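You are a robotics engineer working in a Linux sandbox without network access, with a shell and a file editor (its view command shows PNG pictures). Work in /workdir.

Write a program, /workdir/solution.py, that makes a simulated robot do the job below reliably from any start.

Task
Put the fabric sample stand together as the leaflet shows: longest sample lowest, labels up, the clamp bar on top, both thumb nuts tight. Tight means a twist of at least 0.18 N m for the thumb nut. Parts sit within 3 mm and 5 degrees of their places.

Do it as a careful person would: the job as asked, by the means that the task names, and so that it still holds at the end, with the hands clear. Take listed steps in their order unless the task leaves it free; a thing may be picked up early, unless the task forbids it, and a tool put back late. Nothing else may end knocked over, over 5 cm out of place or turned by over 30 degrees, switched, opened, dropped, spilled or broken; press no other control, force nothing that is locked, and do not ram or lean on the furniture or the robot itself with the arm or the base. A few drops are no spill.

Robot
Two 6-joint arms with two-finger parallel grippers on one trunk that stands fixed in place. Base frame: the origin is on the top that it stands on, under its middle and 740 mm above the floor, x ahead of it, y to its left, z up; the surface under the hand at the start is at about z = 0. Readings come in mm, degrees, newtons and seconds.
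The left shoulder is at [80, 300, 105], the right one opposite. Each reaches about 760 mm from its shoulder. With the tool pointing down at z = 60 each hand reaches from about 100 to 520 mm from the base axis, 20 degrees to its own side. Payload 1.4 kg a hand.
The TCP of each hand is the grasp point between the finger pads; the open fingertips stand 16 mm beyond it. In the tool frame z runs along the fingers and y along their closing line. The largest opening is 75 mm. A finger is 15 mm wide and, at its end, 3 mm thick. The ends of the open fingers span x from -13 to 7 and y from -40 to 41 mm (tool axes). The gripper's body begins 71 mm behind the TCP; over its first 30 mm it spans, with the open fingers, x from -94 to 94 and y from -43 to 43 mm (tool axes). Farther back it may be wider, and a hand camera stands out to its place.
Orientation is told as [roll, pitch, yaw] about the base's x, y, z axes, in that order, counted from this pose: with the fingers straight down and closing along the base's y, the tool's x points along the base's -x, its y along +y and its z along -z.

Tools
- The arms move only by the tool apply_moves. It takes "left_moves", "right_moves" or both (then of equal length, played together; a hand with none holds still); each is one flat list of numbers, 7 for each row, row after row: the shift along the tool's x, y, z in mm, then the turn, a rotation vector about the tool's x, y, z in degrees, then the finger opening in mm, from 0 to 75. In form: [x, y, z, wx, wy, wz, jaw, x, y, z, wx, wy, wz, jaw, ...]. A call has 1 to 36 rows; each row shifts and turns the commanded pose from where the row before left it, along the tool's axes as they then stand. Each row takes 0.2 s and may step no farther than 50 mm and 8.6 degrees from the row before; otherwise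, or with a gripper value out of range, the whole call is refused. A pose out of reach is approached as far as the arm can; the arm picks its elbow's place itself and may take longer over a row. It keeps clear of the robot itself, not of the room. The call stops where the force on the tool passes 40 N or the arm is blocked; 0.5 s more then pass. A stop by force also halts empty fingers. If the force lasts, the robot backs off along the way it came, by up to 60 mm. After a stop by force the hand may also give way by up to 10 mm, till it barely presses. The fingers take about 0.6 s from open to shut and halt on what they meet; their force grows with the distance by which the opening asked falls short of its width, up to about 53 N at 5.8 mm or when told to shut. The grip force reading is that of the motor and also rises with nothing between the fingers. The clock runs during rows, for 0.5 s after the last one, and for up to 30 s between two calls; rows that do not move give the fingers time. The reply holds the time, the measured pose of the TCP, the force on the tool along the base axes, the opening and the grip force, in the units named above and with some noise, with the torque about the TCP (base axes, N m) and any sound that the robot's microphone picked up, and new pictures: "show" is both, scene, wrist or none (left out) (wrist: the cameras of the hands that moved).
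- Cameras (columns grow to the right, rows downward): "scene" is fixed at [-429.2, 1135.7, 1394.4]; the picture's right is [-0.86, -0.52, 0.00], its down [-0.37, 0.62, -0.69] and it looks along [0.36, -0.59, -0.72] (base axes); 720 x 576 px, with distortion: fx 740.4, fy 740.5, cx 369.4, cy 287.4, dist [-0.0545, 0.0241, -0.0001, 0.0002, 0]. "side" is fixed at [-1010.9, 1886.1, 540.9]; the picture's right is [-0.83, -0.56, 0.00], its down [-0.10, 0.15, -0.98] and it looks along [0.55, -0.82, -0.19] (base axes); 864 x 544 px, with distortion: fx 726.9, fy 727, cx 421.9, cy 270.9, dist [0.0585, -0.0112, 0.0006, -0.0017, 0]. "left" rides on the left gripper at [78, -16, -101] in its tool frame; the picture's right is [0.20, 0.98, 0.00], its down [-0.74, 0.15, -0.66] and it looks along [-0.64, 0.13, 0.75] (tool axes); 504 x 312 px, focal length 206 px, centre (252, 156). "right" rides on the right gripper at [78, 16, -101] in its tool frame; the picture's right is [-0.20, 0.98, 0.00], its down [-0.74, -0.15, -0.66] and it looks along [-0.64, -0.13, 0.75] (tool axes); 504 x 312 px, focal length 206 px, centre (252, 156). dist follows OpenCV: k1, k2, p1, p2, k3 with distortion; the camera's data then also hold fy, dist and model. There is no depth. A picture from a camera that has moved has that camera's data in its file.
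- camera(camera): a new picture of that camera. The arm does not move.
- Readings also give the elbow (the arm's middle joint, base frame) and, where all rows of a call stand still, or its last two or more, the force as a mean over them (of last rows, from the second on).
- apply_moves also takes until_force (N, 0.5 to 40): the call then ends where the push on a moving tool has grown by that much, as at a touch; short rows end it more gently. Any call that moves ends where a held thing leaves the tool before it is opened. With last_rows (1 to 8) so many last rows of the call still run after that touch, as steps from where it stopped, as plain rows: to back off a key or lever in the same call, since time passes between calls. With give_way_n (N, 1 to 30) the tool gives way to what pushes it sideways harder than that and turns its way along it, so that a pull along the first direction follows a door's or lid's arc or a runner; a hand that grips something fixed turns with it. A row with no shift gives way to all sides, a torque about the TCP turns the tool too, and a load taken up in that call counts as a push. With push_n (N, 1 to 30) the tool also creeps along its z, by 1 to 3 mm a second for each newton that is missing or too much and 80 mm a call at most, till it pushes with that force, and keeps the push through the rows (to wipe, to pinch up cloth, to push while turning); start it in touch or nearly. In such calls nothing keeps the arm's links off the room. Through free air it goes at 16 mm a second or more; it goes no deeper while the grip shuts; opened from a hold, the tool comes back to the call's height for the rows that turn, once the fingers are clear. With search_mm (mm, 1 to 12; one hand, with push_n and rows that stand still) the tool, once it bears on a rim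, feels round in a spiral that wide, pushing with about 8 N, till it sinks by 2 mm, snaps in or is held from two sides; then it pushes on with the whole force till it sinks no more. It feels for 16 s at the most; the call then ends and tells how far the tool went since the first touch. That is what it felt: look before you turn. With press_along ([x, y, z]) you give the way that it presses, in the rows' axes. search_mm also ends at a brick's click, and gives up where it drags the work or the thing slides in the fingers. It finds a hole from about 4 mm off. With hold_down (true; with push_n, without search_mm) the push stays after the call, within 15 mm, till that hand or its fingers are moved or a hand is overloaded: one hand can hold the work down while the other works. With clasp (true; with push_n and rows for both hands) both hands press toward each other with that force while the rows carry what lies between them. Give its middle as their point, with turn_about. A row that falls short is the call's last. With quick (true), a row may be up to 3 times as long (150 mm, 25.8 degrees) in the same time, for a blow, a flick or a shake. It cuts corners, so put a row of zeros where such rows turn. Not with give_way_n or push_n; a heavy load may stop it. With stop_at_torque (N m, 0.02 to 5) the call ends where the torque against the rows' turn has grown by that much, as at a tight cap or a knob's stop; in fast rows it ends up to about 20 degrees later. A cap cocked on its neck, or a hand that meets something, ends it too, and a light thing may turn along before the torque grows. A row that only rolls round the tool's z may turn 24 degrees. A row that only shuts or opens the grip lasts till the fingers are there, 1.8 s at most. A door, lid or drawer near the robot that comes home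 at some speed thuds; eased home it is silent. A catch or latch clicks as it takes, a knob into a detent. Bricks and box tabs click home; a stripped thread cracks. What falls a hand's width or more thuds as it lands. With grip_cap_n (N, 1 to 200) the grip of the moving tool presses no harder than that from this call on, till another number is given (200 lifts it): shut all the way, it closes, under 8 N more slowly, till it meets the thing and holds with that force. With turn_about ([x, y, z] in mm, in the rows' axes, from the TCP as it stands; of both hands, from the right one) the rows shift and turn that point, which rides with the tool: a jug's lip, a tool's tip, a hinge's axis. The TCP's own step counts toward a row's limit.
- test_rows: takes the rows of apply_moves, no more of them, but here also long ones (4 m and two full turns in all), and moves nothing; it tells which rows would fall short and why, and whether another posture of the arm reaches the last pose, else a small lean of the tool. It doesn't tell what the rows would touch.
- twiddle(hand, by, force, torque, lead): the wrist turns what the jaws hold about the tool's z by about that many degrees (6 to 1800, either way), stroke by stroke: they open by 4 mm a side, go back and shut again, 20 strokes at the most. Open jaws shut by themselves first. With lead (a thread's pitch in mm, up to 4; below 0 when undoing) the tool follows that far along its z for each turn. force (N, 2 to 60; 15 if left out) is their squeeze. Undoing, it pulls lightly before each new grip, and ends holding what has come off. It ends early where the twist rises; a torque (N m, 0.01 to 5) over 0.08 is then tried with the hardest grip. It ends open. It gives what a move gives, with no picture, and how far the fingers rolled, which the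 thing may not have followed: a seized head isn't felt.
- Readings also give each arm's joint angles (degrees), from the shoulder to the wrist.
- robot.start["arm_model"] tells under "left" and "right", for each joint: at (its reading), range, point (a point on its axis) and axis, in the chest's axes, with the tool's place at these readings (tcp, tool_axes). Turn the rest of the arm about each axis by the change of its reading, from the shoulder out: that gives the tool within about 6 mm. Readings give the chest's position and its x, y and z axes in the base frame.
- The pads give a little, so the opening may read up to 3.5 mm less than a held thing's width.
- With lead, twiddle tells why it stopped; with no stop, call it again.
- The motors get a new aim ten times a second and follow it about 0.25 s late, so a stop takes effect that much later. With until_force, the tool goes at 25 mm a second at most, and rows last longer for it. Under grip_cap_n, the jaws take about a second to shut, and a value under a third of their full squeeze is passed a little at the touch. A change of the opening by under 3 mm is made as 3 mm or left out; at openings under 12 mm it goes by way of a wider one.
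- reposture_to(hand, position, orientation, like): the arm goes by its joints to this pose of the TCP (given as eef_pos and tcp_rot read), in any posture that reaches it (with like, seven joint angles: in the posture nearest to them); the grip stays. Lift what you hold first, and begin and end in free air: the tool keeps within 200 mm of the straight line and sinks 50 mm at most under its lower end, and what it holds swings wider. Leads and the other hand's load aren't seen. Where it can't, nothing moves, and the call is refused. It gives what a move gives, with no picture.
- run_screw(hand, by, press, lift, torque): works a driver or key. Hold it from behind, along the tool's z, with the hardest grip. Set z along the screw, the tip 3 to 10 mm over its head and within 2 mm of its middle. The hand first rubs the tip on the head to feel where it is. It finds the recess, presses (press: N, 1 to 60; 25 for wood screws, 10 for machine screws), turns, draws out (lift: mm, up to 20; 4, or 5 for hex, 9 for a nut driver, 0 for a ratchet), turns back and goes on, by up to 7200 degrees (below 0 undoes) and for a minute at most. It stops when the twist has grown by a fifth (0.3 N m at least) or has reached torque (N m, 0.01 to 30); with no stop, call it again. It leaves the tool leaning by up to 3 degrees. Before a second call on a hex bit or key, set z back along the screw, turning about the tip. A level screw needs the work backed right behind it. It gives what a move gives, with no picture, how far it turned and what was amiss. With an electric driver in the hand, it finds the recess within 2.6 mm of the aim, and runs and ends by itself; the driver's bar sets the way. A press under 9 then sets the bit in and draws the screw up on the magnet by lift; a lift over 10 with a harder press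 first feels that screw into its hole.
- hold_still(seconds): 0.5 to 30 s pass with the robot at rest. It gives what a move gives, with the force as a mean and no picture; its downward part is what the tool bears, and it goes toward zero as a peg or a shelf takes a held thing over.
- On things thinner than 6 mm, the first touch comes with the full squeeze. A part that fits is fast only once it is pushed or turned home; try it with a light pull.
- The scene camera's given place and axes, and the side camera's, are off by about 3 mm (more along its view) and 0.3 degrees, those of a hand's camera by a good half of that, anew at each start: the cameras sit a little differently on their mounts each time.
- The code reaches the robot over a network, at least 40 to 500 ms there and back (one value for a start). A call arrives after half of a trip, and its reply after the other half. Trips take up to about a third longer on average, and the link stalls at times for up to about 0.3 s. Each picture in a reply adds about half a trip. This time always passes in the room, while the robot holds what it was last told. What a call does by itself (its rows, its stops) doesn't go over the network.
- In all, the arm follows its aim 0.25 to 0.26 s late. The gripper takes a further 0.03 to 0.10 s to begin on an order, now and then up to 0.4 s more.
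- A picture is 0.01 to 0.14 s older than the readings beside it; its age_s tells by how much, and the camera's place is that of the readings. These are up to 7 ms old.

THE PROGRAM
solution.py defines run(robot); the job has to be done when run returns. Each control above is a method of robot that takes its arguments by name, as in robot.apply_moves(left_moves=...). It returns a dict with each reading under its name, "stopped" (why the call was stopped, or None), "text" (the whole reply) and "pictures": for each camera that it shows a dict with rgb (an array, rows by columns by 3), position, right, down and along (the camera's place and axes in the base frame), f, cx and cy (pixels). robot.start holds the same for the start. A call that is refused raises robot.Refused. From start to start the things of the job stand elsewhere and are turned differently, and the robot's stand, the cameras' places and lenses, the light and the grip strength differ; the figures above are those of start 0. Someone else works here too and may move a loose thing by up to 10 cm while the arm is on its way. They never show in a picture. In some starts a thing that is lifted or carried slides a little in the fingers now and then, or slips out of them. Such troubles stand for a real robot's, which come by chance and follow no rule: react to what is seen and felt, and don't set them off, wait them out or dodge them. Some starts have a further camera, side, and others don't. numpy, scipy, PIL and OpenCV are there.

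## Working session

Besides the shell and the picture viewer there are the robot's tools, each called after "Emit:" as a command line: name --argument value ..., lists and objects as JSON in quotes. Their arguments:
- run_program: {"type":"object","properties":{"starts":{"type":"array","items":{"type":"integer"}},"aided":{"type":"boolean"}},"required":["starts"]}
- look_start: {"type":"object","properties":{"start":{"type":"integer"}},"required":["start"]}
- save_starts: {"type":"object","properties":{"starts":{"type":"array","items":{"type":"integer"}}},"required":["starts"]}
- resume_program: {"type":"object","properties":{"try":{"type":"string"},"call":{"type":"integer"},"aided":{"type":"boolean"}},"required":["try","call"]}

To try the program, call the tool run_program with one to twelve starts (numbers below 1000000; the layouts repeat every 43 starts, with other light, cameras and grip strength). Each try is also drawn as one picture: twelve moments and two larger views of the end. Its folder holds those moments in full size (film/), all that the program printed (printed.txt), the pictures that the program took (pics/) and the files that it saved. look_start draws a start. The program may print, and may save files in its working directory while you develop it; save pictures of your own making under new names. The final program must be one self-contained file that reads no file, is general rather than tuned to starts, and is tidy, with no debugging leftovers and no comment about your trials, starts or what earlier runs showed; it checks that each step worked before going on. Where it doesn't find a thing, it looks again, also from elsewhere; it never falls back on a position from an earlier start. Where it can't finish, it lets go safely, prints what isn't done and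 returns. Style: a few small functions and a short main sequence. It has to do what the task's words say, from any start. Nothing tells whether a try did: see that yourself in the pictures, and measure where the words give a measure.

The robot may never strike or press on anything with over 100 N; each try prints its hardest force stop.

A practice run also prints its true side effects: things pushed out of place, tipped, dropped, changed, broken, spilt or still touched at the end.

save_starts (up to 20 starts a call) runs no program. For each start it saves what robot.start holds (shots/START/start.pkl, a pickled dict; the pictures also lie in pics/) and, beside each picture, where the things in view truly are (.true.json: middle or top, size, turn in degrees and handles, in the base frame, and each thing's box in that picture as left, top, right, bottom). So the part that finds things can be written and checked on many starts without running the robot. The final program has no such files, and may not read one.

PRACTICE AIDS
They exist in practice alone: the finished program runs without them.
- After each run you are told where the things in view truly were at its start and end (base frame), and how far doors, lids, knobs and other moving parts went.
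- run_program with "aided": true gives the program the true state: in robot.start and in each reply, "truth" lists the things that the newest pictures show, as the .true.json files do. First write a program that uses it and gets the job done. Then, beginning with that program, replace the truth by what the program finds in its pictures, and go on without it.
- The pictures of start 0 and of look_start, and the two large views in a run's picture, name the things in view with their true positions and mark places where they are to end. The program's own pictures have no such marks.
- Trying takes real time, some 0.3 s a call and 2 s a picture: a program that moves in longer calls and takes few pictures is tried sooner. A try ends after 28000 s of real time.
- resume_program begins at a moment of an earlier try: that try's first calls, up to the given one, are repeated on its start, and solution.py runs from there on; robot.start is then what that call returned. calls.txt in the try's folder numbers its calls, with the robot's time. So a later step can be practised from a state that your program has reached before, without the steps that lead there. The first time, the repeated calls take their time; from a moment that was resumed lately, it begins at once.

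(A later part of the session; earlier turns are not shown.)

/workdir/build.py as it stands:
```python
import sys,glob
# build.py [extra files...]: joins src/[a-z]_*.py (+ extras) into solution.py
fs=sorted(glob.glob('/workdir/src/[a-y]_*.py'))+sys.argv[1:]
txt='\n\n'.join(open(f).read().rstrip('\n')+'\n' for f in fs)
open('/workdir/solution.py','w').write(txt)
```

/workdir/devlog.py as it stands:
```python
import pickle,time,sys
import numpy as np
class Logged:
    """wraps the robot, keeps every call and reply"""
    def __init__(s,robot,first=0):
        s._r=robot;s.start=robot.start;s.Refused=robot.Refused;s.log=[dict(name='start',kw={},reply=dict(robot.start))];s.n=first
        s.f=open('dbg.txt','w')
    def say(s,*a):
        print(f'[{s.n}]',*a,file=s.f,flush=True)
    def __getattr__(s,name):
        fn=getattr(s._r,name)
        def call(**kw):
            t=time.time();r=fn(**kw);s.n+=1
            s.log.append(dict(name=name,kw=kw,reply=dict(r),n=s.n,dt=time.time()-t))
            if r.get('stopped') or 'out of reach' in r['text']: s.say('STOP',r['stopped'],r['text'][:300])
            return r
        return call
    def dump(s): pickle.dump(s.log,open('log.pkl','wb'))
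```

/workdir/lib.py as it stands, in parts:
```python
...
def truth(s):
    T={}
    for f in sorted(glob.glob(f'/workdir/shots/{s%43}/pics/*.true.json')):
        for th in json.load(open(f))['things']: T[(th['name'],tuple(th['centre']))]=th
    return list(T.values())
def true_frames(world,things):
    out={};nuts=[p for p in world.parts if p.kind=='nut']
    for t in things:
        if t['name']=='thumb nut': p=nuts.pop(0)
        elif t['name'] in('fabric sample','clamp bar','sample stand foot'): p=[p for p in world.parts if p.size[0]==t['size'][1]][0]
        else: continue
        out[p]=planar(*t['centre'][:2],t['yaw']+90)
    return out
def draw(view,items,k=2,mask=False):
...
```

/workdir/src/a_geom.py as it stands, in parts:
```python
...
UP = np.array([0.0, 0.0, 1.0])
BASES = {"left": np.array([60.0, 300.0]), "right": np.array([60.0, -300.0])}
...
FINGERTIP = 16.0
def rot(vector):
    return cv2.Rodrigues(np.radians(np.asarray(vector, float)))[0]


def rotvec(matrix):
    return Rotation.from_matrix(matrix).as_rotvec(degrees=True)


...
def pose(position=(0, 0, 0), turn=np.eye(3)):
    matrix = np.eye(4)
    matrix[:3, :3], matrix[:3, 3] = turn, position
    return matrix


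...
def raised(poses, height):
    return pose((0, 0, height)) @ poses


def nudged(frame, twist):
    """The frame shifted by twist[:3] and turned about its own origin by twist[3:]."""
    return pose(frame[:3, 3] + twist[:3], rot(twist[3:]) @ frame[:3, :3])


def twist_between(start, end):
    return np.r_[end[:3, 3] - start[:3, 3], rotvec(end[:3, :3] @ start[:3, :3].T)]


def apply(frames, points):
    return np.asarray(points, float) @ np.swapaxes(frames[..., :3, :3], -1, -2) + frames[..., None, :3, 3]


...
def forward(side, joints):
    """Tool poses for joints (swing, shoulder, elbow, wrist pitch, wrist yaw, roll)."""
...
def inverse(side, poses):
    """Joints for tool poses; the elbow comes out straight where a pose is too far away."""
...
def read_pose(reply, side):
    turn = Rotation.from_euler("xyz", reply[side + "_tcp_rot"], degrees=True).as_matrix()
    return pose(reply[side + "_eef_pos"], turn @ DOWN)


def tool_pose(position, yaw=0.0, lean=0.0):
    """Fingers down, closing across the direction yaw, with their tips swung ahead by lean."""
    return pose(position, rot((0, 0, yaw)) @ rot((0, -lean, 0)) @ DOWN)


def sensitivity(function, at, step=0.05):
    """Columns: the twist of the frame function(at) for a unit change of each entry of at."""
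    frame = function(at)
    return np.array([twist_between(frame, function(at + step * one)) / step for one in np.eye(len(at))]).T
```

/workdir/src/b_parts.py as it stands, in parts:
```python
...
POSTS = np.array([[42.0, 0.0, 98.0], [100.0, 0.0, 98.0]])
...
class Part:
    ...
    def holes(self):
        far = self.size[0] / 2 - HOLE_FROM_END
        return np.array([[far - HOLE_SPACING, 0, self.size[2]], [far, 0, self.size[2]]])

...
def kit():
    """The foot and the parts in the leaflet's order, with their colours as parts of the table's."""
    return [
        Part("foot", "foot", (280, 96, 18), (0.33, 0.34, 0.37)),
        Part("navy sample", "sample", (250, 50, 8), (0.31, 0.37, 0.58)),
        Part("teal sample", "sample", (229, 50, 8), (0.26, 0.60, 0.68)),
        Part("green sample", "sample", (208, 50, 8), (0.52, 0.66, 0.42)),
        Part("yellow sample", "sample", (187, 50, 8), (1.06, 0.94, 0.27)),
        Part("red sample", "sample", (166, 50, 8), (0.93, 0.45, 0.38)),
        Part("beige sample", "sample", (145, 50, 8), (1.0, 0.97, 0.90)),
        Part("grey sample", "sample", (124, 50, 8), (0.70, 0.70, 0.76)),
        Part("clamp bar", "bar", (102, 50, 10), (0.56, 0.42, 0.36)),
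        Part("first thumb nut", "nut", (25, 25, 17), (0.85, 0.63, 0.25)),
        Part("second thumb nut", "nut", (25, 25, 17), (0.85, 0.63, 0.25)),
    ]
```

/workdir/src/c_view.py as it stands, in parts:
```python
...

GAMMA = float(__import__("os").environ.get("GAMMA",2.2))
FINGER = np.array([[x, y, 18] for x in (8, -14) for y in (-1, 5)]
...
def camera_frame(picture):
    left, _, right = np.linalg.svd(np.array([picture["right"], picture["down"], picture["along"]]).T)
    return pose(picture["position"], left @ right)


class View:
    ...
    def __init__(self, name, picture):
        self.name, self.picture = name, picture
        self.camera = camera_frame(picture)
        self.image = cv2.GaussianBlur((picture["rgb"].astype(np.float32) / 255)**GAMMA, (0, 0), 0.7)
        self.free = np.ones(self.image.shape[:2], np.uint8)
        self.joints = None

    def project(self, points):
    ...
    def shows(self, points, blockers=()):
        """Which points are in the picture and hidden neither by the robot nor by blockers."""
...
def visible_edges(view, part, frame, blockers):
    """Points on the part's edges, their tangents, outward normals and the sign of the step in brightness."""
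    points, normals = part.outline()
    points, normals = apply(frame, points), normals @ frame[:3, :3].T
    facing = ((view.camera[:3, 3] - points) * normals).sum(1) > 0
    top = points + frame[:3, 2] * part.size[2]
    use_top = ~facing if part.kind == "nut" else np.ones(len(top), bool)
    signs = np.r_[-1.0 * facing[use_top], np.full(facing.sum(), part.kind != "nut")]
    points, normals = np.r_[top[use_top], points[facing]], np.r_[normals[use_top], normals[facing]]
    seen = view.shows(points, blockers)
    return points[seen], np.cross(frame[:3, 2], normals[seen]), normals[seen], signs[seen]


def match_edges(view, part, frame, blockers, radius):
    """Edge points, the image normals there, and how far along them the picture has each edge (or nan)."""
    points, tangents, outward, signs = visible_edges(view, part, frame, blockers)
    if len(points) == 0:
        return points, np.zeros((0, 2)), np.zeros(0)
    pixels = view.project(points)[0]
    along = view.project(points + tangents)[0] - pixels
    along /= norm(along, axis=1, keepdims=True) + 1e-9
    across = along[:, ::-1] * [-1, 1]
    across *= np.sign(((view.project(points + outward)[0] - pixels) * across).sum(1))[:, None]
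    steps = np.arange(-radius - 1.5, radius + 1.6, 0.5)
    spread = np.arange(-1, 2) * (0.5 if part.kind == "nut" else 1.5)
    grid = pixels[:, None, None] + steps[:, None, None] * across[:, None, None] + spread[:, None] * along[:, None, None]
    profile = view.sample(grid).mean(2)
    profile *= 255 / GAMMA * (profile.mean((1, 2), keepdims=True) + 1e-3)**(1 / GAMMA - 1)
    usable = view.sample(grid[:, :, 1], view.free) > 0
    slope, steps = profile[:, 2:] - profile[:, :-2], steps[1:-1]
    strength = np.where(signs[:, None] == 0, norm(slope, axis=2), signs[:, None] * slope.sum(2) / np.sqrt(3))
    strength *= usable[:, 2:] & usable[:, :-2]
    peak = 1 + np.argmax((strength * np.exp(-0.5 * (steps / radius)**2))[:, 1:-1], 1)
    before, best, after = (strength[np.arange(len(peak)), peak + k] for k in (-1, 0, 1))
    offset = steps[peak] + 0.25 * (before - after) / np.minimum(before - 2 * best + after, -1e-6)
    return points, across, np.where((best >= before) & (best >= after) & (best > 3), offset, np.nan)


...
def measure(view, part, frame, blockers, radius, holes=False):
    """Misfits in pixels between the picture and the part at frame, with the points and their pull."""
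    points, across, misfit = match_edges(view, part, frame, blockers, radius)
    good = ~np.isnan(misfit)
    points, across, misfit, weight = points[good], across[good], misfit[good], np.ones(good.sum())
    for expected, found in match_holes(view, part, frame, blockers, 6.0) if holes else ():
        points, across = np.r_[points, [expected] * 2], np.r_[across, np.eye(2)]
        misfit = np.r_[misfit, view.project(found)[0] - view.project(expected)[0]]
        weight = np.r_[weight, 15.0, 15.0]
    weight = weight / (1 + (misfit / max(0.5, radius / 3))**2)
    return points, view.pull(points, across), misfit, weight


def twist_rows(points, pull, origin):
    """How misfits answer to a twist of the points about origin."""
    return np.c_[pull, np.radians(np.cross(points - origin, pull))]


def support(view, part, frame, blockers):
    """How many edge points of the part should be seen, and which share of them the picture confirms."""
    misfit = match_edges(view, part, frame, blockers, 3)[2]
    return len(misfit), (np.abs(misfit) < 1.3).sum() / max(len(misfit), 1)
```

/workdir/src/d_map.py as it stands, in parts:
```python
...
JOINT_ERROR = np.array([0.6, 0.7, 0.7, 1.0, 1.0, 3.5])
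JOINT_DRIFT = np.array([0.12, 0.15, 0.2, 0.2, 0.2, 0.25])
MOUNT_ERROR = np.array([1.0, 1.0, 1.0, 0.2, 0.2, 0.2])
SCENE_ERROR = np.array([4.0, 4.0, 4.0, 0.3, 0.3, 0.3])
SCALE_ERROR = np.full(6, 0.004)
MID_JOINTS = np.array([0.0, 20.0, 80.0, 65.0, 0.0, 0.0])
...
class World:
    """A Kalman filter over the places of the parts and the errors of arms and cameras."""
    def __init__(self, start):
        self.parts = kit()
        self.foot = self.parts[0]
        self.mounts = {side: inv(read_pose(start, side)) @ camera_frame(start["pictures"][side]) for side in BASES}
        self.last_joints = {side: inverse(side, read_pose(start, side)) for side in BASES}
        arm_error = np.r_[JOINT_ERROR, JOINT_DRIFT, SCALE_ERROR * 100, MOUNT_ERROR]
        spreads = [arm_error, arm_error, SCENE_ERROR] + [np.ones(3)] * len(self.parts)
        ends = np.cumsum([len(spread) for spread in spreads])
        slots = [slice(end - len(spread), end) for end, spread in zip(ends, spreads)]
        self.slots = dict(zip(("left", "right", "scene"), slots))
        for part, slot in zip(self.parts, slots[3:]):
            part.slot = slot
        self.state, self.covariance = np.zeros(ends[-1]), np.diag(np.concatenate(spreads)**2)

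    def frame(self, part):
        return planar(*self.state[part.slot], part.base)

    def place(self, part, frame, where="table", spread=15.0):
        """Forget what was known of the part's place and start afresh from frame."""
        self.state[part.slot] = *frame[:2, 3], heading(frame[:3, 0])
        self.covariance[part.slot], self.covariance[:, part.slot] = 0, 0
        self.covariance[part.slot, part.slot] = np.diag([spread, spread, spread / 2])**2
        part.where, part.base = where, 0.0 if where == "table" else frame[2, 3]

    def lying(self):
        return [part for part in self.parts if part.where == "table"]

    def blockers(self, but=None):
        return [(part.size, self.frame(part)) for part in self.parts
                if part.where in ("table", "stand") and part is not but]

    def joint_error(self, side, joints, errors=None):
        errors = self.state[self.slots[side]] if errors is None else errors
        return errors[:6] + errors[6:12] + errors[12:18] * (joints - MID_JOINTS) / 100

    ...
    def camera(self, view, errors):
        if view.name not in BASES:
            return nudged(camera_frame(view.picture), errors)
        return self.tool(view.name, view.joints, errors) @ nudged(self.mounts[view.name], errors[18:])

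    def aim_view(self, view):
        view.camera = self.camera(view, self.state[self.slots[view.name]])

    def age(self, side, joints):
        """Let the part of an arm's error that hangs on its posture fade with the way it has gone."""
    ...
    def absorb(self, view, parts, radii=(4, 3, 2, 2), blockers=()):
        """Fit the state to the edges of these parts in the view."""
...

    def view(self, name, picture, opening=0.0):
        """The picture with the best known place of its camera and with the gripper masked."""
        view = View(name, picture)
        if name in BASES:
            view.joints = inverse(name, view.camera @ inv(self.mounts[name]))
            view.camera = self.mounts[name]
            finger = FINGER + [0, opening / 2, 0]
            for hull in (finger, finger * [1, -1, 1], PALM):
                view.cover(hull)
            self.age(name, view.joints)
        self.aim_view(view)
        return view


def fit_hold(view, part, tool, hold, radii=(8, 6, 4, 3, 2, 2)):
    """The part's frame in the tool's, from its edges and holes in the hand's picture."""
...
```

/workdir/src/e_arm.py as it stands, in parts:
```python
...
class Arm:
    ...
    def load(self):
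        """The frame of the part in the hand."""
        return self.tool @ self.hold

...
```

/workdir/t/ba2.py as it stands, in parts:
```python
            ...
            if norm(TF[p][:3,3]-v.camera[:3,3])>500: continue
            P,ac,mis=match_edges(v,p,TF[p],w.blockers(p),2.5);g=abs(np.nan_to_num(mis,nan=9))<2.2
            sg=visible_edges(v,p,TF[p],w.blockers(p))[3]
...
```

View /workdir/v/m.png

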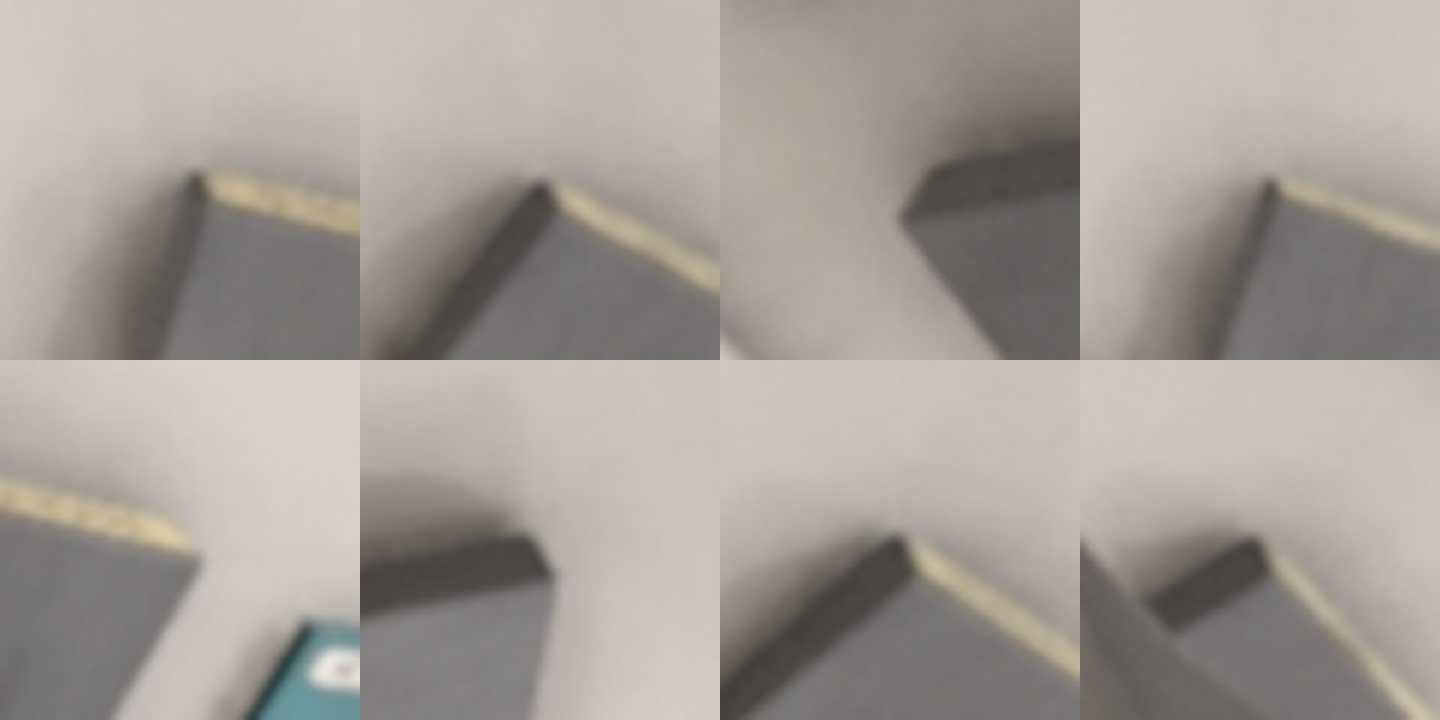

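```bash
cd /workdir && python3 - <<'EOF'
s=open('src/c_view.py').read()
old=s[s.index("    use_top = ~facing"):s.index("    seen = view.shows(points, blockers)\n    return points[seen], np.cross")]
new='''    use_top = ~facing if part.kind == "nut" else np.ones(len(top), bool)
    use_bottom = facing & (part.kind != "foot")
    name_plate = (normals @ frame[:3, 0] < -0.5) & (part.kind == "foot")
    signs = np.r_[-1.0 * (facing & ~name_plate)[use_top], np.full(use_bottom.sum(), part.kind != "nut")]
    points, normals = np.r_[top[use_top], points[use_bottom]], np.r_[normals[use_top], normals[use_bottom]]
'''
open('src/c_view.py','w').write(s.replace(old,new))
EOF
for g in 1.8 2.2; do GAMMA=$g python3 t/ba2.py 6 11 9 2>/dev/null| head -5; done
```

```text
sample dL,dW,dH [-0.17 -0.06 -0.06] foot [-0.12 -0.35  0.82] f% -0.0001866469690286844 0.0003348995545014857 cxy [-0.47 -0.12] k1% [-0.   -0.06] med 0.119 13220
 sd [0.03 0.01 0.01 0.04 0.02 0.02 0.   0.03 0.07 0.   0.01 0.  ] [(-1, np.float64(0.04), np.float64(0.14)), (0, np.float64(0.0), np.float64(0.09)), (1, np.float64(-0.02), np.float64(0.12)), (-1, np.float64(0.08), np.float64(0.29)), (0, np.float64(-0.01), np.float64(0.12)), (1, np.float64(nan), np.float64(nan))]
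[[-0.24  0.53  0.29  0.29 -0.36 -0.45 -0.62  0.2   0.36]
 [ 0.18 -0.76 -0.08  0.32 -0.41  0.12  0.46  0.39 -0.21]
 [-0.07 -0.38 -0.07  0.16  0.13  0.15  0.28 -0.08  0.32]]
sample dL,dW,dH [-0.21 -0.07  0.22] foot [-0.17 -0.39  1.1 ] f% -0.00018066176597548645 0.00031453995879757 cxy [-0.46 -0.16] k1% [-0.   -0.03] med 0.121 13299
 sd [0.03 0.01 0.01 0.04 0.02 0.02 0.   0.03 0.07 0.   0.01 0.  ] [(-1, np.float64(0.04), np.float64(0.14)), (0, np.float64(0.01), np.float64(0.09)), (1, np.float64(-0.02), np.float64(0.12)), (-1, np.float64(0.07), np.float64(0.29)), (0, np.float64(-0.01), np.float64(0.12)), (1, np.float64(nan), np.float64(nan))]
[[-0.31  0.5   0.28  0.33 -0.41 -0.45 -0.75  0.37  0.42]
 [ 0.19 -0.73 -0.13  0.38 -0.43  0.08  0.55  0.31 -0.21]
 [-0.09 -0.37 -0.08  0.1   0.14  0.12  0.26 -0.11  0.32]]
```

```bash
cd /workdir && python3 - <<'EOF'
s=open('src/c_view.py').read()
s=s.replace('GAMMA = float(__import__("os").environ.get("GAMMA",2.2))','GAMMA = 2.0')
s=s.replace('''    """Edge points, the image normals there, and how far along them the picture has each edge (or nan)."""''','''    """Edge points, the image normals there, how far along them the picture has each edge (or nan), how clearly."""''')
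s=s.replace("return points, np.zeros((0, 2)), np.zeros(0)","return points, np.zeros((0, 2)), np.zeros(0), np.zeros(0)")
s=s.replace('''    return points, across, np.where((best >= before) & (best >= after) & (best > 3), offset, np.nan)''','''    found = (best >= before) & (best >= after) & (best > 3)
    return points, across, np.where(found, offset, np.nan), best**2 / (best**2 + 12**2)''')
s=s.replace('''    points, across, misfit = match_edges(view, part, frame, blockers, radius)
    good = ~np.isnan(misfit)
    points, across, misfit, weight = points[good], across[good], misfit[good], np.ones(good.sum())
''','''    matches = match_edges(view, part, frame, blockers, radius)
    points, across, misfit, weight = (column[~np.isnan(matches[2])] for column in matches)
''')
open('src/c_view.py','w').write(s)
s=open('src/b_parts.py').read().replace('(280, 96, 18)','(280, 95.4, 19)');open('src/b_parts.py','w').write(s)
s=open('t/ba2.py').read().replace('P,ac,mis=match','P,ac,mis,_=match');open('t/ba2.py','w').write(s)
EOF
cat > t/err.py <<'EOF'
import sys;sys.path.insert(0,'/workdir')
from lib import *
log=pickle.load(open('runs/005_start0/log.pkl','rb'))
w=World(log[0]['reply']);TF=true_frames(w,truth(0))
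X=np.array([[-0.28,0.52,0.28,0.31,-0.38,-0.45,-0.6,0.3,0.4,0,0],[0.19,-0.6,-0.1,0.35,-0.42,0.1,0.5,0.35,-0.21,0,0],[-0.08,-0.37,-0.08,0.13,0.13,0.13,0.27,-0.1,0.32,0,0]]).T
for p,x in zip(w.parts,X): TF[p]=nudged(TF[p],np.array([x[0],x[1],0,0,0,x[2]]));w.place(p,TF[p],spread=.02)
parts=[p for p in w.parts if p.kind!='nut']
def fitcam(v,radii,parts,bl=[]):
    for r in radii:
        ms=[measure(v,p,TF[p],w.blockers(p)+bl,r) for p in parts if norm(TF[p][:3,3]-v.camera[:3,3])<500]
        P,pull,mis,wt=(np.concatenate(c) for c in zip(*ms))
        A=-twist_rows(P,pull,v.camera[:3,3]);H=(A.T*wt)@A;v.camera=nudged(v.camera,np.linalg.solve(H+np.eye(6)*.02,(A.T*wt)@mis))
    return H,np.median(abs(mis))
D=[];seen=set();prev={}
for l in log[1:]:
    h=l['hand'];r=l['reply'];q=inverse(h,read_pose(r,h))
    if h in r['pictures']:
        v=w.view(h,r['pictures'][h],75)
        w.absorb(v,parts,(4,3) if h in seen else (16,12,8,5,3));seen.add(h)
        H,m=fitcam(v,(5,4,3,2,2),parts);D.append(dict(h=h,q=v.joints,C=v.camera,H=H,m=m,tag=l['tag'],lead=inverse(h,l['cmd'])-q,mount=w.mounts[h]))
log=pickle.load(open('runs/009_start0/log.pkl','rb'))
for l in log:
    if l['name']!='camera':
        if 'right_width' in l['reply']: last=l['reply']
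        continue
    h=l['kw']['camera'];r=l['reply'];n=l['n'];v=w.view(h,r['pictures'][h],last[h+'_width'])
    held=w.parts[1] if h=='right' and n>15 else w.parts[2] if h=='left' and n>57 else None
    if n>15: w.parts[1].where='hand'
    if n>57: w.parts[2].where='hand'
    bl=[];F=None
    if held:
        T=v.camera@inv(w.mounts[h])
        if n in(16,58): hold=inv(T)@TF[held]
        hold=fit_hold(v,held,T,hold);bl=[(held.size,T@hold)];F=inv(v.camera)@T@hold
    H,m=fitcam(v,(8,6,5,4,3,2,2),[p for p in parts if p.where=='table'],bl)
    D.append(dict(h=h,q=v.joints,C=v.camera,H=H,m=m,tag=f'n{n}',lead=np.zeros(6),mount=w.mounts[h]))
    if held: print(n,m.round(2),(v.camera@F)[:3,3]+[0,0,4],rotvec((v.camera@F)[:3,:3]),'hold',hold[:3,3],[(t['centre']) for t in r['truth'] if t['size'][1]==held.size[0]],np.sqrt(np.diag(inv(H+np.eye(6)*1e-4)))*.4)
pickle.dump(D,open('t/err.pkl','wb'))
EOF
python3 t/err.py
```

```text
16 0.13 [ 326.99 -241.7     4.31] [-0.15  0.19 -0.66] hold [43.8   1.   -0.55] [[327.0, -242.0, 4.0]] [0.34 0.52 0.33 0.07 0.11 0.1 ]
18 0.09 [ 326.66 -236.66  115.12] [-0.06  0.43 -1.34] hold [43.34  0.97  0.16] [[325.0, -237.0, 116.0]] [0.59 0.43 0.57 0.06 0.17 0.05]
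20 0.1 [354.83 -46.94 108.72] [-1.14  0.57  0.7 ] hold [43.61  0.99 -0.07] [[354.0, -47.0, 108.0]] [0.55 0.21 0.45 0.04 0.15 0.03]
32 0.08 [358.8   22.12 101.81] [-1.03 -0.06  0.38] hold [43.97  1.09 -0.42] [[359.0, 22.0, 102.0]] [0.5  0.22 0.36 0.04 0.14 0.05]
39 0.07 [359.13  22.31 100.63] [-0.53 -1.41  0.23] hold [43.86  1.08 -0.44] [[359.0, 22.0, 101.0]] [0.52 0.23 0.39 0.04 0.15 0.05]
41 0.1 [355.59  19.46 116.08] [-0.99 -0.6   0.34] hold [43.7   1.07 -0.28] [[356.0, 19.0, 116.0]] [0.66 0.27 0.48 0.04 0.17 0.05]
58 0.21 [352.08 142.75   2.98] [0.76 0.27 2.9 ] hold [57.47 -1.6  -9.49] [[352.0, 142.0, 4.0]] [0.4  0.3  0.23 0.03 0.09 0.09]
60 0.05 [352.01 139.81 114.88] [-0.28  0.46  3.24] hold [57.42 -1.62 -9.47] [[351.0, 139.0, 115.0]] [0.65 0.48 0.41 0.05 0.15 0.08]
62 0.09 [370.93  88.62 111.21] [1.17 0.38 0.  ] hold [57.37 -1.65 -9.44] [[369.0, 89.0, 112.0]] [0.77 0.44 0.36 0.07 0.16 0.07]
74 0.09 [372.84  16.87 105.11] [0.79 0.44 0.62] hold [57.27 -1.64 -9.29] [[371.0, 19.0, 106.0]] [0.91 1.28 0.4  0.16 0.21 0.14]
81 0.11 [372.33  19.11 100.79] [ 0.41 -0.27  0.07] hold [57.26 -1.65 -9.37] [[371.0, 20.0, 101.0]] [1.09 1.56 0.46 0.19 0.26 0.17]
83 0.07 [370.51  15.51 127.71] [-0.25  0.    0.18] hold [57.26 -1.63 -9.32] [[370.0, 20.0, 123.0]] [10.83  3.1   4.81  0.7   0.98  1.19]
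```

```bash
cd /workdir && cat > t/err2.py <<'EOF'
import sys;sys.path.insert(0,'/workdir')
from lib import *
from scipy.optimize import least_squares
D=pickle.load(open('t/err.pkl','rb'))
def torques(h,q,m,com):
    # gravity torque on each joint of a mass m at com (tool frame), N m
    f=lambda q:apply(forward(h,q),[com])[0,2]
    return np.array([-(f(q+e*.01)-f(q))/np.radians(.01) for e in np.eye(6)])*m*9.81e-3
for h in BASES:
    d=[x for x in D if x['h']==h and x['tag'][0]!='n' or x['h']==h and x['tag'] in('n2','n4','n44','n46')]
    allD=[x for x in D if x['h']==h]
    for x in allD:
        x['tq']=torques(h,x['q'],1,[-30,0,-110]);e,V=np.linalg.eigh(x['H']);x['S']=(V*np.sqrt(np.maximum(e,0))).T/.3
    for name in('off','scale','flex','lead','scale+lead','scale+flex'):
        def dq(p,x):
            r=p[:6].copy()
            if 'scale' in name: r+=p[12:18]*(x['q']-MID_JOINTS)/100
            if 'flex' in name: r+=p[18:24]*x['tq']
            if 'lead' in name: r+=p[24:30]*np.tanh(x['lead']/.3)
            return r
        def tw(p,x): return twist_between(x['C'],forward(h,x['q']+dq(p,x))@nudged(x['mount'],p[6:12]))
        def res(p): return np.r_[np.concatenate([np.linalg.solve(np.linalg.cholesky(inv(x['S'].T@x['S'])+np.diag([.1,.1,.1,.02,.02,.02])**2),tw(p,x)) for x in d]),p*.3,p[6:12]/MOUNT_ERROR]
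        r=least_squares(res,np.zeros(30),loss='soft_l1',max_nfev=12);p=r.x
        print(h,name,'rms',np.median(abs(r.fun[:6*len(d)])).round(2),np.median([abs(tw(p,x)) for x in d],0),'\n  ',p[:12],p[12:][abs(p[12:])>1e-6])
        if name=='scale':
            for x in allD:
                if x['tag'][0] in'nj':
                    T=forward(h,x['q']+dq(p,x));Tt=x['C']@inv(nudged(x['mount'],p[6:12]))
                    print('    ',x['tag'],x['q'].round(0),twist_between(T,Tt),inverse(h,Tt)-x['q']-dq(p,x))
EOF
python3 t/err2.py
```

```text
left off rms 3.34 [1.24 0.62 0.8  0.12 0.17 0.12] 
   [ 0.3   0.17  0.31 -0.22 -1.01 -3.13 -0.38  1.06  0.44 -0.58 -0.15  0.79] []
left scale rms 2.68 [0.72 0.36 0.55 0.11 0.14 0.15] 
   [ 0.03 -0.03  0.6  -0.34 -0.9  -3.   -0.65  1.04  0.47 -0.46 -0.09  0.72] [-0.47  0.53 -0.16 -0.53  0.18 -0.39]
     j0 1.5 [-43.  25.  70.  70.  13.  42.] [-1.21 -0.77 -0.18  0.   -0.12 -0.21] [-0.23 -0.21  0.35 -0.23  0.09 -0.  ]
     j0 -1.5 [-45.  25.  70.  70.  13.  42.] [ 0.91  1.21 -0.48  0.07 -0.14  0.21] [ 0.14 -0.11  0.28 -0.21  0.16  0.02]
     j1 2 [-44.  27.  70.  70.  13.  42.] [-0.81 -0.21  0.04 -0.02 -0.19 -0.1 ] [-0.15 -0.28  0.42 -0.28  0.12  0.02]
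     j1 -2 [-44.  25.  70.  70.  13.  42.] [-1.09 -0.33 -0.87  0.11 -0.13 -0.11] [-0.21 -0.2   0.49 -0.3   0.19  0.05]
     j2 2 [-44.  25.  71.  70.  13.  42.] [-0.37  0.15 -0.27 -0.01 -0.21 -0.06] [-0.08 -0.27  0.47 -0.36  0.14 -0.01]
     j2 -2 [-44.  25.  69.  70.  13.  42.] [-0.48  0.1  -0.31  0.09 -0.15 -0.02] [-0.11 -0.17  0.32 -0.19  0.19  0.03]
     j3 2 [-44.  25.  70.  71.  13.  42.] [-0.29  0.29  0.05 -0.01 -0.16 -0.  ] [-0.04 -0.24  0.35 -0.23  0.11  0.01]
     j3 -2 [-44.  25.  70.  69.  13.  42.] [-0.73  0.11 -0.22  0.07 -0.12 -0.03] [-0.12 -0.21  0.36 -0.18  0.15  0.05]
     j4 2 [-44.  25.  70.  69.  15.  42.] [-0.3   0.27 -0.16 -0.03 -0.15 -0.02] [-0.04 -0.25  0.42 -0.3   0.08 -0.01]
     j4 -2 [-44.  25.  70.  69.  12.  42.] [ 0.46  0.48 -0.22  0.14 -0.21  0.07] [-0.01 -0.07  0.16 -0.14  0.26  0.01]
     j5 2 [-44.  25.  70.  69.  13.  44.] [-0.36 -0.16 -0.24  0.03 -0.12 -0.07] [-0.1  -0.12  0.25 -0.19  0.11 -0.  ]
     j5 -2 [-44.  25.  70.  69.  13.  41.] [ 0.05  0.19 -0.2  -0.   -0.14  0.04] [-0.02 -0.14  0.27 -0.22  0.11  0.03]
     n44 [-27.  11.  93.  54.  12.  28.] [ 0.66 -0.39  0.01 -0.06  0.16 -0.09] [ 0.06  0.26 -0.34  0.17 -0.17 -0.09]
     n46 [-26.  14. 108.  36.  13.  31.] [ 1.55 -0.51  0.75 -0.19  0.01 -0.21] [ 0.14  0.19 -0.41  0.09 -0.29 -0.26]
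     n58 [-27.  16. 112.  29.  13.  31.] [ 2.91  2.28  0.49  0.17 -0.25 -0.07] [ 0.42  0.15 -0.25 -0.16  0.06 -0.57]
     n60 [-27.  11.  92.  54.  12.  31.] [ 0.99  2.04 -0.25 -0.05 -0.09  0.14] [ 0.36 -0.1   0.2  -0.24 -0.09 -0.2 ]
     n62 [-33.  21.  80.  57.  14.  33.] [ 2.07  0.68  0.25 -0.02  0.16  0.15] [ 0.28  0.46 -0.72  0.37 -0.14 -0.08]
     n74 [-40.  31.  66.  62.  16.  41.] [ 2.91 -0.32 -1.14  0.5   0.17  0.43] [ 0.08  1.22 -1.72  1.01  0.38  0.25]
     n81 [-40.  30.  69.  60.  17.  41.] [ 2.58  0.7   1.    0.25 -0.06  0.32] [ 0.18  0.58 -1.13  0.68  0.27  0.05]
     n83 [-40.  31.  63.  65.  16.  41.] [ 1.19 -1.99  4.88 -0.14  0.27  0.55] [-0.03  1.15 -2.98  2.12 -0.05  0.66]
left flex rms 3.53 [0.82 0.32 0.56 0.15 0.05 0.14] 
   [ 0.14 -0.57  0.27 -0.5  -0.83 -3.11 -1.08  1.26  0.58 -0.48 -0.23  0.63] [ 0.12  0.2   0.23 -0.27  0.1 ]
left lead rms 3.45 [1.07 0.96 0.74 0.11 0.19 0.11] 
   [ 0.4   0.18  0.29 -0.19 -0.95 -2.74 -0.22  0.77  0.18 -0.52 -0.19  1.15] [-0.2   0.07  0.05 -0.07 -0.04 -0.15]
left scale+lead rms 3.53 [0.69 1.26 0.71 0.13 0.18 0.09] 
   [ 0.21  0.18  0.3  -0.12 -0.65 -2.49 -0.17  0.62  0.14 -0.29 -0.11  1.2 ] [-0.17  0.08 -0.22 -0.11  0.02 -0.3  -0.17  0.02  0.03 -0.07  0.01 -0.11]
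left scale+flex rms 4.48 [1.18 0.4  0.69 0.11 0.28 0.31] 
   [ 0.48 -0.1  -0.02 -0.21 -0.84 -2.5  -0.18  0.6   0.1  -0.35 -0.08  1.28] [-0.31  0.07 -0.2  -0.09  0.02 -0.41  0.05  0.19  0.23 -0.02  0.01]
right off rms 3.29 [0.64 0.44 0.68 0.14 0.17 0.11] 
   [-0.11  0.33 -0.16  0.12  0.34 -0.1   3.92 -0.58 -2.11  0.4  -0.32  0.07] []
right scale rms 2.81 [0.6  0.42 0.51 0.13 0.19 0.11] 
   [-0.07 -0.15  1.06 -0.87  0.13 -0.19  2.49 -0.35 -4.98  0.26 -0.09  0.05] [ 0.02  0.51 -0.68 -0.04  0.48 -0.03]
     j0 1.5 [ 49.  33.  58.  75. -14. -46.] [-0.17 -0.22  0.03 -0.04 -0.15 -0.11] [ 0.05 -0.15  0.25 -0.13 -0.17 -0.13]
     j0 -1.5 [ 47.  33.  58.  75. -14. -46.] [-1.67  1.38  0.49  0.04 -0.12  0.23] [ 0.31 -0.15  0.15 -0.08 -0.08 -0.06]
     j1 2 [ 48.  35.  58.  75. -14. -46.] [-0.03 -0.27  0.15  0.01 -0.22 -0.15] [ 0.05 -0.24  0.37 -0.24 -0.2  -0.16]
     j1 -2 [ 48.  34.  57.  75. -14. -46.] [-0.16  0.21 -0.81 -0.13 -0.1  -0.09] [ 0.1   0.03  0.14 -0.1  -0.2  -0.15]
     j2 2 [ 48.  34.  59.  75. -14. -46.] [-0.13 -0.08 -0.1   0.02 -0.16 -0.15] [ 0.05 -0.18  0.33 -0.22 -0.14 -0.18]
     j2 -2 [ 48.  34.  55.  75. -14. -46.] [-0.4   0.01  0.15 -0.02 -0.12 -0.01] [ 0.08 -0.16  0.23 -0.12 -0.12 -0.06]
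     j3 2 [ 48.  34.  57.  76. -14. -46.] [-0.15 -0.14 -0.33  0.03 -0.12 -0.07] [ 0.03 -0.2   0.41 -0.29 -0.09 -0.09]
     j3 -2 [ 48.  34.  57.  74. -14. -46.] [-0.29  0.1   0.13 -0.05 -0.1   0.06] [ 0.08 -0.07  0.09 -0.05 -0.1   0.01]
     j4 2 [ 48.  34.  57.  75. -13. -46.] [ 0.16 -0.16 -0.03 -0.14 -0.28 -0.05] [ 0.09 -0.12  0.21 -0.17 -0.33 -0.06]
     j4 -2 [ 48.  34.  57.  75. -16. -46.] [-0.69  0.11 -0.15 -0.01 -0.18 -0.02] [ 0.13 -0.26  0.48 -0.29 -0.17 -0.12]
     j5 2 [ 48.  34.  57.  75. -15. -45.] [ 0.08 -0.3  -0.1  -0.06 -0.21 -0.23] [ 0.05 -0.15  0.27 -0.16 -0.26 -0.23]
     j5 -2 [ 48.  34.  57.  75. -15. -47.] [ 0.24 -0.29 -0.21 -0.1  -0.17 -0.05] [ 0.03 -0.08  0.2  -0.15 -0.21 -0.03]
     n2 [ 12.  -5. 111.  50.  -5. -12.] [ 0.45  0.1  -0.19  0.17  0.21  0.02] [-0.13  0.25 -0.23  0.14  0.25  0.05]
     n4 [ 12.  -0. 125.  30.  -6. -12.] [0.47 0.86 0.47 0.32 0.34 0.35] [-0.11  0.3  -0.49  0.43  0.54  0.27]
     n16 [ 12.   2. 129.  23.  -6. -11.] [0.93 0.02 1.   0.02 0.11 0.05] [-0.07  0.15 -0.45  0.39  0.09  0.09]
     n18 [ 13.  -4. 108.  51.  -6. -12.] [ 0.78 -0.55 -0.25  0.06 -0.07 -0.15] [-0.15  0.07  0.01 -0.16  0.04 -0.01]
     n20 [ 40.  23.  78.  59. -17. -36.] [0.08 0.75 0.94 0.01 0.39 0.39] [-0.06  0.37 -0.8   0.62  0.39  0.35]
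     n32 [ 46.  36.  59.  67. -19. -43.] [-0.28  1.22  0.77 -0.1  -0.1   0.25] [ 0.18  0.18 -0.46  0.23 -0.12  0.12]
     n39 [ 46.  34.  62.  64. -19. -43.] [-0.29  0.95  1.45 -0.2  -0.3   0.2 ] [ 0.23  0.07 -0.4   0.24 -0.35  0.09]
     n41 [ 46.  35.  57.  69. -19. -43.] [-1.41  1.38  0.72 -0.1  -0.2   0.3 ] [ 0.32 -0.09  0.02 -0.01 -0.21  0.05]
right flex rms 2.67 [0.47 0.21 0.58 0.13 0.17 0.13] 
   [-0.03 -0.79  2.45 -0.28  0.13 -0.24  3.1  -0.73 -2.29  0.31 -0.14  0.01] [ 0.23 -0.86  0.93  0.49  2.7 ]
right lead rms 2.19 [0.56 0.28 0.43 0.13 0.13 0.08] 
   [-0.06  0.28 -0.15  0.13  0.28  0.04  3.98 -0.04 -1.81  0.41 -0.36  0.23] [-0.17  0.05  0.03 -0.06 -0.14 -0.13]
right scale+lead rms 2.69 [1.16 0.5  0.9  0.11 0.19 0.07] 
   [-0.19 -0.21  0.13  0.14  0.22 -0.11  2.23  0.3  -0.64  0.39  0.    0.04] [ 0.21  0.92 -0.37 -0.41 -0.08  0.1  -0.16 -0.02 -0.03 -0.06 -0.13 -0.15]
right scale+flex rms 2.57 [0.38 0.21 0.47 0.13 0.15 0.11] 
   [-0.06 -1.01  1.87 -0.98  0.07 -0.17  3.11 -0.53 -4.74  0.2   0.2   0.05] [ 0.08 -0.47 -0.51  0.41  2.8  -0.04  0.25 -0.39  0.56  3.05  2.25]
```

```bash
cd /workdir && cat > t/stiff.py <<'EOF'
import sys;sys.path.insert(0,'/workdir')
from lib import *
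log=pickle.load(open('runs/009_start0/log.pkl','rb'))
C={h:read_pose(log[0]['reply'],h) for h in BASES};X=[];Y=[]
for l in log[1:]:
    for h in BASES:
        if h+'_moves' in l['kw']:
            for r in np.reshape(l['kw'][h+'_moves'],(-1,7)): C[h]=C[h]@pose(r[:3],rot(r[3:6]))
            r=l['reply'];q=inverse(h,read_pose(r,h));J=sensitivity(lambda q:forward(h,q),q)
            J[:3]*=180/np.pi/1000
            tau=J.T@np.r_[r[h+'_ft_force'],r[h+'_moment']];X.append(inverse(h,C[h])-q);Y.append(tau)
            if l['n'] in range(8,16) or l['n'] in range(30,40): print(l['n'],X[-1],tau)
X=np.radians(X);Y=np.array(Y)
for j in range(6): print(j,np.polyfit(X[:,j],Y[:,j],1),np.corrcoef(X[:,j],Y[:,j])[0,1])
EOF
python3 t/stiff.py
```

```text
8 [-0.21  0.78  0.45 -0.71  0.57  0.51] [ 0.2  -0.4  -0.46 -0.11  0.1  -0.07]
9 [ 0.3   0.86  0.39 -0.32 -1.06 -0.74] [ 0.06 -0.23 -0.18  0.03  0.03  0.01]
10 [-0.09  1.11  0.65 -0.79 -0.73  0.88] [ 0.16 -1.6  -1.27 -0.05 -0.12 -0.02]
11 [ 0.27  1.33  0.96 -1.36  0.58  0.73] [ 0.19 -1.85 -1.09  0.24 -0.13 -0.07]
12 [-0.17  1.57  1.18 -1.83  0.66  0.68] [ 0.53 -2.08 -1.48  0.1  -0.04 -0.05]
13 [ 0.26  1.72  1.53 -2.33  0.6   0.56] [ 0.32 -2.41 -1.28  0.46 -0.15 -0.06]
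14 [-0.27  2.    1.73 -2.84  0.71  0.59] [ 0.47 -2.89 -1.83  0.32 -0.16 -0.02]
15 [-0.16  1.98  1.57 -2.14  0.72  0.35] [ 0.58 -3.11 -2.21  0.17  0.01 -0.07]
30 [ 0.18 -0.71 -0.57  1.12  0.98  1.05] [-0.58  0.58  0.23 -0.14 -0.21 -0.01]
31 [-0.36  1.15 -0.39  1.05  0.96 -0.72] [-0.12 -1.01 -0.33  0.25 -0.12  0.06]
33 [ 0.24 -0.71  1.54 -0.84  0.82 -0.56] [-0.4  -1.8  -1.69 -0.76 -0.26 -0.04]
34 [-0.2   1.19  1.91 -1.03 -0.56  0.62] [ 1.14 -2.47 -1.78 -0.43  0.22 -0.14]
35 [ 0.1   1.34  2.01 -1.17 -0.09 -0.85] [ 0.14 -3.75 -2.52 -0.43 -0.24  0.02]
36 [-0.43  1.67  1.88 -1.08  1.36 -0.74] [ 0.72 -3.17 -2.01 -0.22  0.02 -0.01]
37 [-0.44  1.58  2.46 -1.61  1.39 -0.63] [ 0.31 -4.37 -2.94 -0.5  -0.21 -0.02]
38 [-0.42  2.25  2.14 -1.35  1.36 -0.67] [ 0.82 -5.06 -3.24 -0.39 -0.01 -0.02]
0 [-19.72   0.07] -0.26483317374064325
1 [-43.29  -0.6 ] -0.5311619641769554
2 [-46.39  -0.24] -0.8784102579193822
3 [ 5.47 -0.01] 0.3181438064577633
4 [-2.71 -0.01] -0.33181064159767765
5 [-2.28 -0.01] -0.45961229060942627
```

```bash
cd /workdir && python3 - <<'EOF'
s=open('src/d_map.py').read()
s=s.replace('''MOUNT_ERROR = np.array([1.0, 1.0, 1.0, 0.2, 0.2, 0.2])''','''BACKLASH = np.array([0.17, 0.0, 0.0, 0.0, 0.1, 0.13])
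BACKLASH_ERROR = np.array([0.05, 0.02, 0.02, 0.03, 0.06, 0.06])
MOUNT_ERROR = np.array([2.0, 2.0, 2.0, 0.3, 0.3, 0.3])''')
s=s.replace("SCALE_ERROR = np.full(6, 0.004)","SCALE_ERROR = np.full(6, 0.4)").replace("SCALE_ERROR * 100, MOUNT_ERROR","SCALE_ERROR, BACKLASH_ERROR, MOUNT_ERROR")
s=s.replace("JOINT_DRIFT = np.array([0.12, 0.15, 0.2, 0.2, 0.2, 0.25])","JOINT_DRIFT = np.array([0.15, 0.2, 0.3, 0.3, 0.2, 0.2])")
old=s[s.index("    def joint_error("):s.index("    def aim_view")]
new='''    def joint_error(self, side, readings, slack, errors=None):
        """How far the links stand from their motors; slack runs from -1 to 1 through the gears' play."""
        offset, drift, scale, backlash = (self.state[self.slots[side]] if errors is None else errors)[:24].reshape(4, 6)
        return offset + drift + scale * (readings - MID_JOINTS) / 100 - (BACKLASH + backlash) * slack

    def camera(self, view, errors):
        if view.name not in BASES:
            return nudged(camera_frame(view.picture), errors)
        joints = view.readings + self.joint_error(view.name, view.readings, view.slack, errors)
        return forward(view.name, joints) @ nudged(self.mounts[view.name], errors[24:])

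'''
s=s.replace(old,new)
s=s.replace("def view(self, name, picture, opening=0.0):","def view(self, name, picture, opening=0.0, slack=0.0):")
s=s.replace("view.joints = inverse(name, view.camera @ inv(self.mounts[name]))","view.readings, view.slack = inverse(name, view.camera @ inv(self.mounts[name])), slack")
s=s.replace("self.age(name, view.joints)","self.age(name, view.readings)")
open('src/d_map.py','w').write(s)
s=open('src/c_view.py').read().replace("        self.joints = None\n","        self.readings = self.slack = None\n");open('src/c_view.py','w').write(s)
EOF
cat > src/e_arm.py <<'EOF'
# ---------------------------------------------------------------- the arms

DEAD_BAND = np.array([0.3, 1.0, 0.8, 0.8, 0.8, 0.8])
LEVERS = np.array([7.5, 7.0, 5.5, 4.2, 3.0, 1.6])


class Trouble(Exception):
    """A step didn't work."""


class Arm:
    """One arm, driven in joint space with a lead that makes up for the friction in its joints."""

    def __init__(self, robot, world, side):
        self.robot, self.world, self.side = robot, world, side
        self.reply = robot.start
        self.aim = self.readings
        self.leads = np.array([-DEAD_BAND, DEAD_BAND])
        self.rising, self.slack = np.zeros(6, int), np.zeros(6)
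        self.jaw = 75.0
        self.part = self.hold = None

    def sensed(self, name):
        return self.reply[f"{self.side}_{name}"]

    @property
    def readings(self):
        return inverse(self.side, read_pose(self.reply, self.side))

    @property
    def joints(self):
        """Where the links truly stand."""
        return self.readings + self.world.joint_error(self.side, self.readings, self.slack)

    @property
    def tool(self):
        return forward(self.side, self.joints)

    @property
    def load(self):
        """The frame of the part in the hand."""
        return self.tool @ self.hold

    def rows_to(self, aim, step):
        for count in range(1, 200):
            poses = forward(self.side, np.linspace(self.aim, aim, count + 1))
            changes = inv(poses[:-1]) @ poses[1:]
            shifts, turns = changes[:, :3, 3], rotvec(changes[:, :3, :3])
            if norm(shifts, axis=1).max() <= step and norm(turns, axis=1).max() <= 8.4:
                break
        self.aim = np.array(aim)
        return np.c_[shifts, turns, np.full(count, self.jaw)]

    def play(self, aims, step=45.0, rest=1, **options):
        """Send the command through these joint values."""
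        rows = np.concatenate([self.rows_to(aim, step) for aim in [*aims, *[aims[-1]] * rest]])
        for chunk in np.array_split(rows, -(-len(rows) // 36)):
            self.reply = self.robot.apply_moves(**{self.side + "_moves": chunk.ravel().tolist()}, **options)
            if self.reply["stopped"] or "out of reach" in self.reply["text"]:
                self.aim = self.readings
                raise Trouble(f"the {self.side} arm was stopped")

    def move(self, path, step=45.0, free=True, **options):
        """Bring the links through these angles; in free air, learn the leads from where they end."""
        aims, passed, each = [], [self.readings], np.arange(6)
        for before, after in zip([self.joints, *path], path):
            moving = abs(after - before) * LEVERS > 0.25
            self.rising = np.where(moving, after > before, self.rising)
            passed.append(after - self.world.joint_error(self.side, after, 2 * self.rising - 1))
            aims.append(passed[-1] + self.leads[self.rising, each])
        self.play(aims, step, **options)
        for change in np.diff([*passed[:-1], self.readings], axis=0):
            self.slack = np.clip(self.slack + change / np.maximum(BACKLASH, 0.05), -1, 1)
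        if free:
            missed = np.clip(passed[-1] - self.readings, -0.5, 0.5) * moving
            self.leads[self.rising, each] += 0.5 * missed
            self.leads += 0.4 * missed

    def grip(self, jaw, **options):
        self.jaw = jaw
        self.play([self.aim], rest=2, **options)

    def look(self):
        picture = self.robot.camera(camera=self.side)["pictures"][self.side]
        return self.world.view(self.side, picture, self.sensed("width"), self.slack)
EOF
cat > x/common.py <<'EOF'
import sys;sys.path.insert(0,'/workdir')
import lib,pickle
from devlog import Logged
np.set_printoptions(precision=2,suppress=True,linewidth=170)
def grasp(along,lean,flip=0): return tool_pose((along,0,0),flip,lean)@pose((0,0,-FINGERTIP))
def line(arm,A,B,n=3):
    tw=twist_between(A,B)
    return [inverse(arm.side,nudged(A,tw*k/n)) for k in range(1,n+1)]
def survey(R,arm,radii=(6,4,3,2,2),tag=''):
    w=arm.world;v=arm.look()
    near=[p for p in w.lying() if norm(w.frame(p)[:3,3]-v.camera[:3,3])<480]
    bl=[]
    if arm.part:
        h0=arm.hold;arm.hold=fit_hold(v,arm.part,arm.tool,arm.hold)
        R.say('hold change',twist_between(arm.tool@h0,arm.load),support(v,arm.part,arm.load,[]))
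        bl=[(arm.part.size,arm.load)]
    T0=arm.tool
    w.absorb(v,near,radii,bl)
    R.say('tool change',twist_between(T0,arm.tool),[(p.name[:4],*np.round(support(v,p,w.frame(p),w.blockers(p)+bl),2).tolist()) for p in near if support(v,p,w.frame(p),w.blockers(p)+bl)[0]>5])
    it=[(p,w.frame(p)) for p in near]+([(arm.part,arm.load)] if arm.part else [])
    cv2.imwrite(f'd{R.n:03d}{tag}.png',lib.draw(v,it,2,True)[...,::-1])
    return v
def settle(R,arm,T,tol=0.35,n=10):
    q=inverse(arm.side,T)
    for i in range(n):
        e=q-arm.joints
        R.say('  settle',e,twist_between(arm.tool,T))
        if (abs(e)*LEVERS<tol*np.array([1,3,1,1,1,1])).all(): break
        arm.move([q])
def run(robot):
    R=Logged(robot)
    try: main(R)
    finally: R.dump()
def pick(R,a,p,G,first):
    w=a.world;side=a.side
    a.move([inverse(side,raised(w.frame(p)@G,110))]);survey(R,a,(16,12,8,5,3,2,2) if first else (6,4,3,2,2))
    a.move(line(a,a.tool,raised(w.frame(p)@G,30)));survey(R,a)
    T=w.frame(p)@G
    settle(R,a,raised(T,20),0.8,3)
    for z in (8,0,-4):
        a.move([inverse(side,raised(T,z))],free=z>5);R.say('down',z,twist_between(T,a.tool),a.sensed('ft_force'))
    a.grip(0);R.say('grip',a.sensed('width'),a.sensed('finger_force'),twist_between(T,a.tool))
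    a.part,a.hold=p,inv(a.tool)@w.frame(p);p.where='hand'
    a.move(line(a,T,raised(T,115)))
EOF
cat > x/e2.py <<'EOF'
def main(R):
    w=World(R.start)
    for p,F in lib.true_frames(w,lib.truth(0)).items(): w.place(p,F,spread=1.0)
    arms={s:Arm(R,w,s) for s in BASES}
    for k,(side,along,lean) in enumerate([('right',45,25),('left',60,25)]):
        a=arms[side];p=w.parts[1+k];G=grasp(along,lean)
        pick(R,a,p,G,True)
        goal=w.frame(w.foot)@pose((POSTS[1,0]-p.holes[1,0],0,0))
        sg=1 if side=='left' else -1
        a.move([inverse(side,pose((0,sg*85,112))@goal@inv(a.hold))]);survey(R,a)
        goal=w.frame(w.foot)@pose((POSTS[1,0]-p.holes[1,0],0,0))
        for trial,off in enumerate([(0,0),(2.5,0),(0,-2.5),(-2,2),(0,0)]):
            g=pose((*off,0))@goal
            a.move([inverse(side,raised(g,110)@inv(a.hold))])
            settle(R,a,raised(g,103)@inv(a.hold),.5,6)
            for z in (98,92):
                a.move([inverse(side,raised(g,z)@inv(a.hold))],free=False);R.say('ins',z,twist_between(goal,a.load),a.sensed('ft_force'),[t['centre'] for t in a.reply['truth'] if t['size'][1]==p.size[0]])
            if a.load[2,3]>95:
                d=a.tool[:3,:3].T@-UP;t0=a.reply['clock']
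                a.reply=R.apply_moves(**{side+'_moves':[0,0,0,0,0,0,0]*2},push_n=4,search_mm=5,press_along=d.tolist())
                R.say('search',a.reply['clock']-t0,twist_between(goal,a.load),a.sensed('ft_force'),[x for x in a.reply['text'].split('\n') if not x.startswith(('left','right','chest'))])
                a.aim=a.readings
                survey(R,a)
                R.say('after',twist_between(goal,a.load),[t['centre'] for t in R.log[-1]['reply']['truth'] if t['size'][1]==p.size[0]])
                sync=True
            else: sync=False
            if trial<4:
                a.move(line(a,a.tool,raised(g,118)@inv(a.hold),4),step=15,free=False);R.say('up',twist_between(goal,a.load),a.aim-a.readings)
                if sync:
                    T=read_pose(a.reply,side)
                    a.reply=R.reposture_to(hand=side,position=a.sensed('eef_pos'),orientation=a.sensed('tcp_rot'));a.aim=inverse(side,T)
                    R.say('repost',a.aim-a.readings,a.reply['clock'],[x for x in a.reply['text'].split('\n') if not x.startswith(('left','right','chest'))])
        if a.load[2,3]<95:
            for z in (70,50,35,22+8*k,17+8*k,12+8*k):
                a.move([inverse(side,raised(goal,z)@inv(a.hold))],free=False);R.say('ins',z,twist_between(goal,a.load),a.sensed('ft_force'))
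            a.look();a.grip(70);a.part=None
        T=a.tool;a.move(line(a,T,raised(T,115-T[2,3]+25)));a.look()
        a.move([inverse(side,tool_pose((380,sg*290,135),0,10))])
EOF
python3 build.py x/common.py x/e2.py
```

```text
(no output)
```

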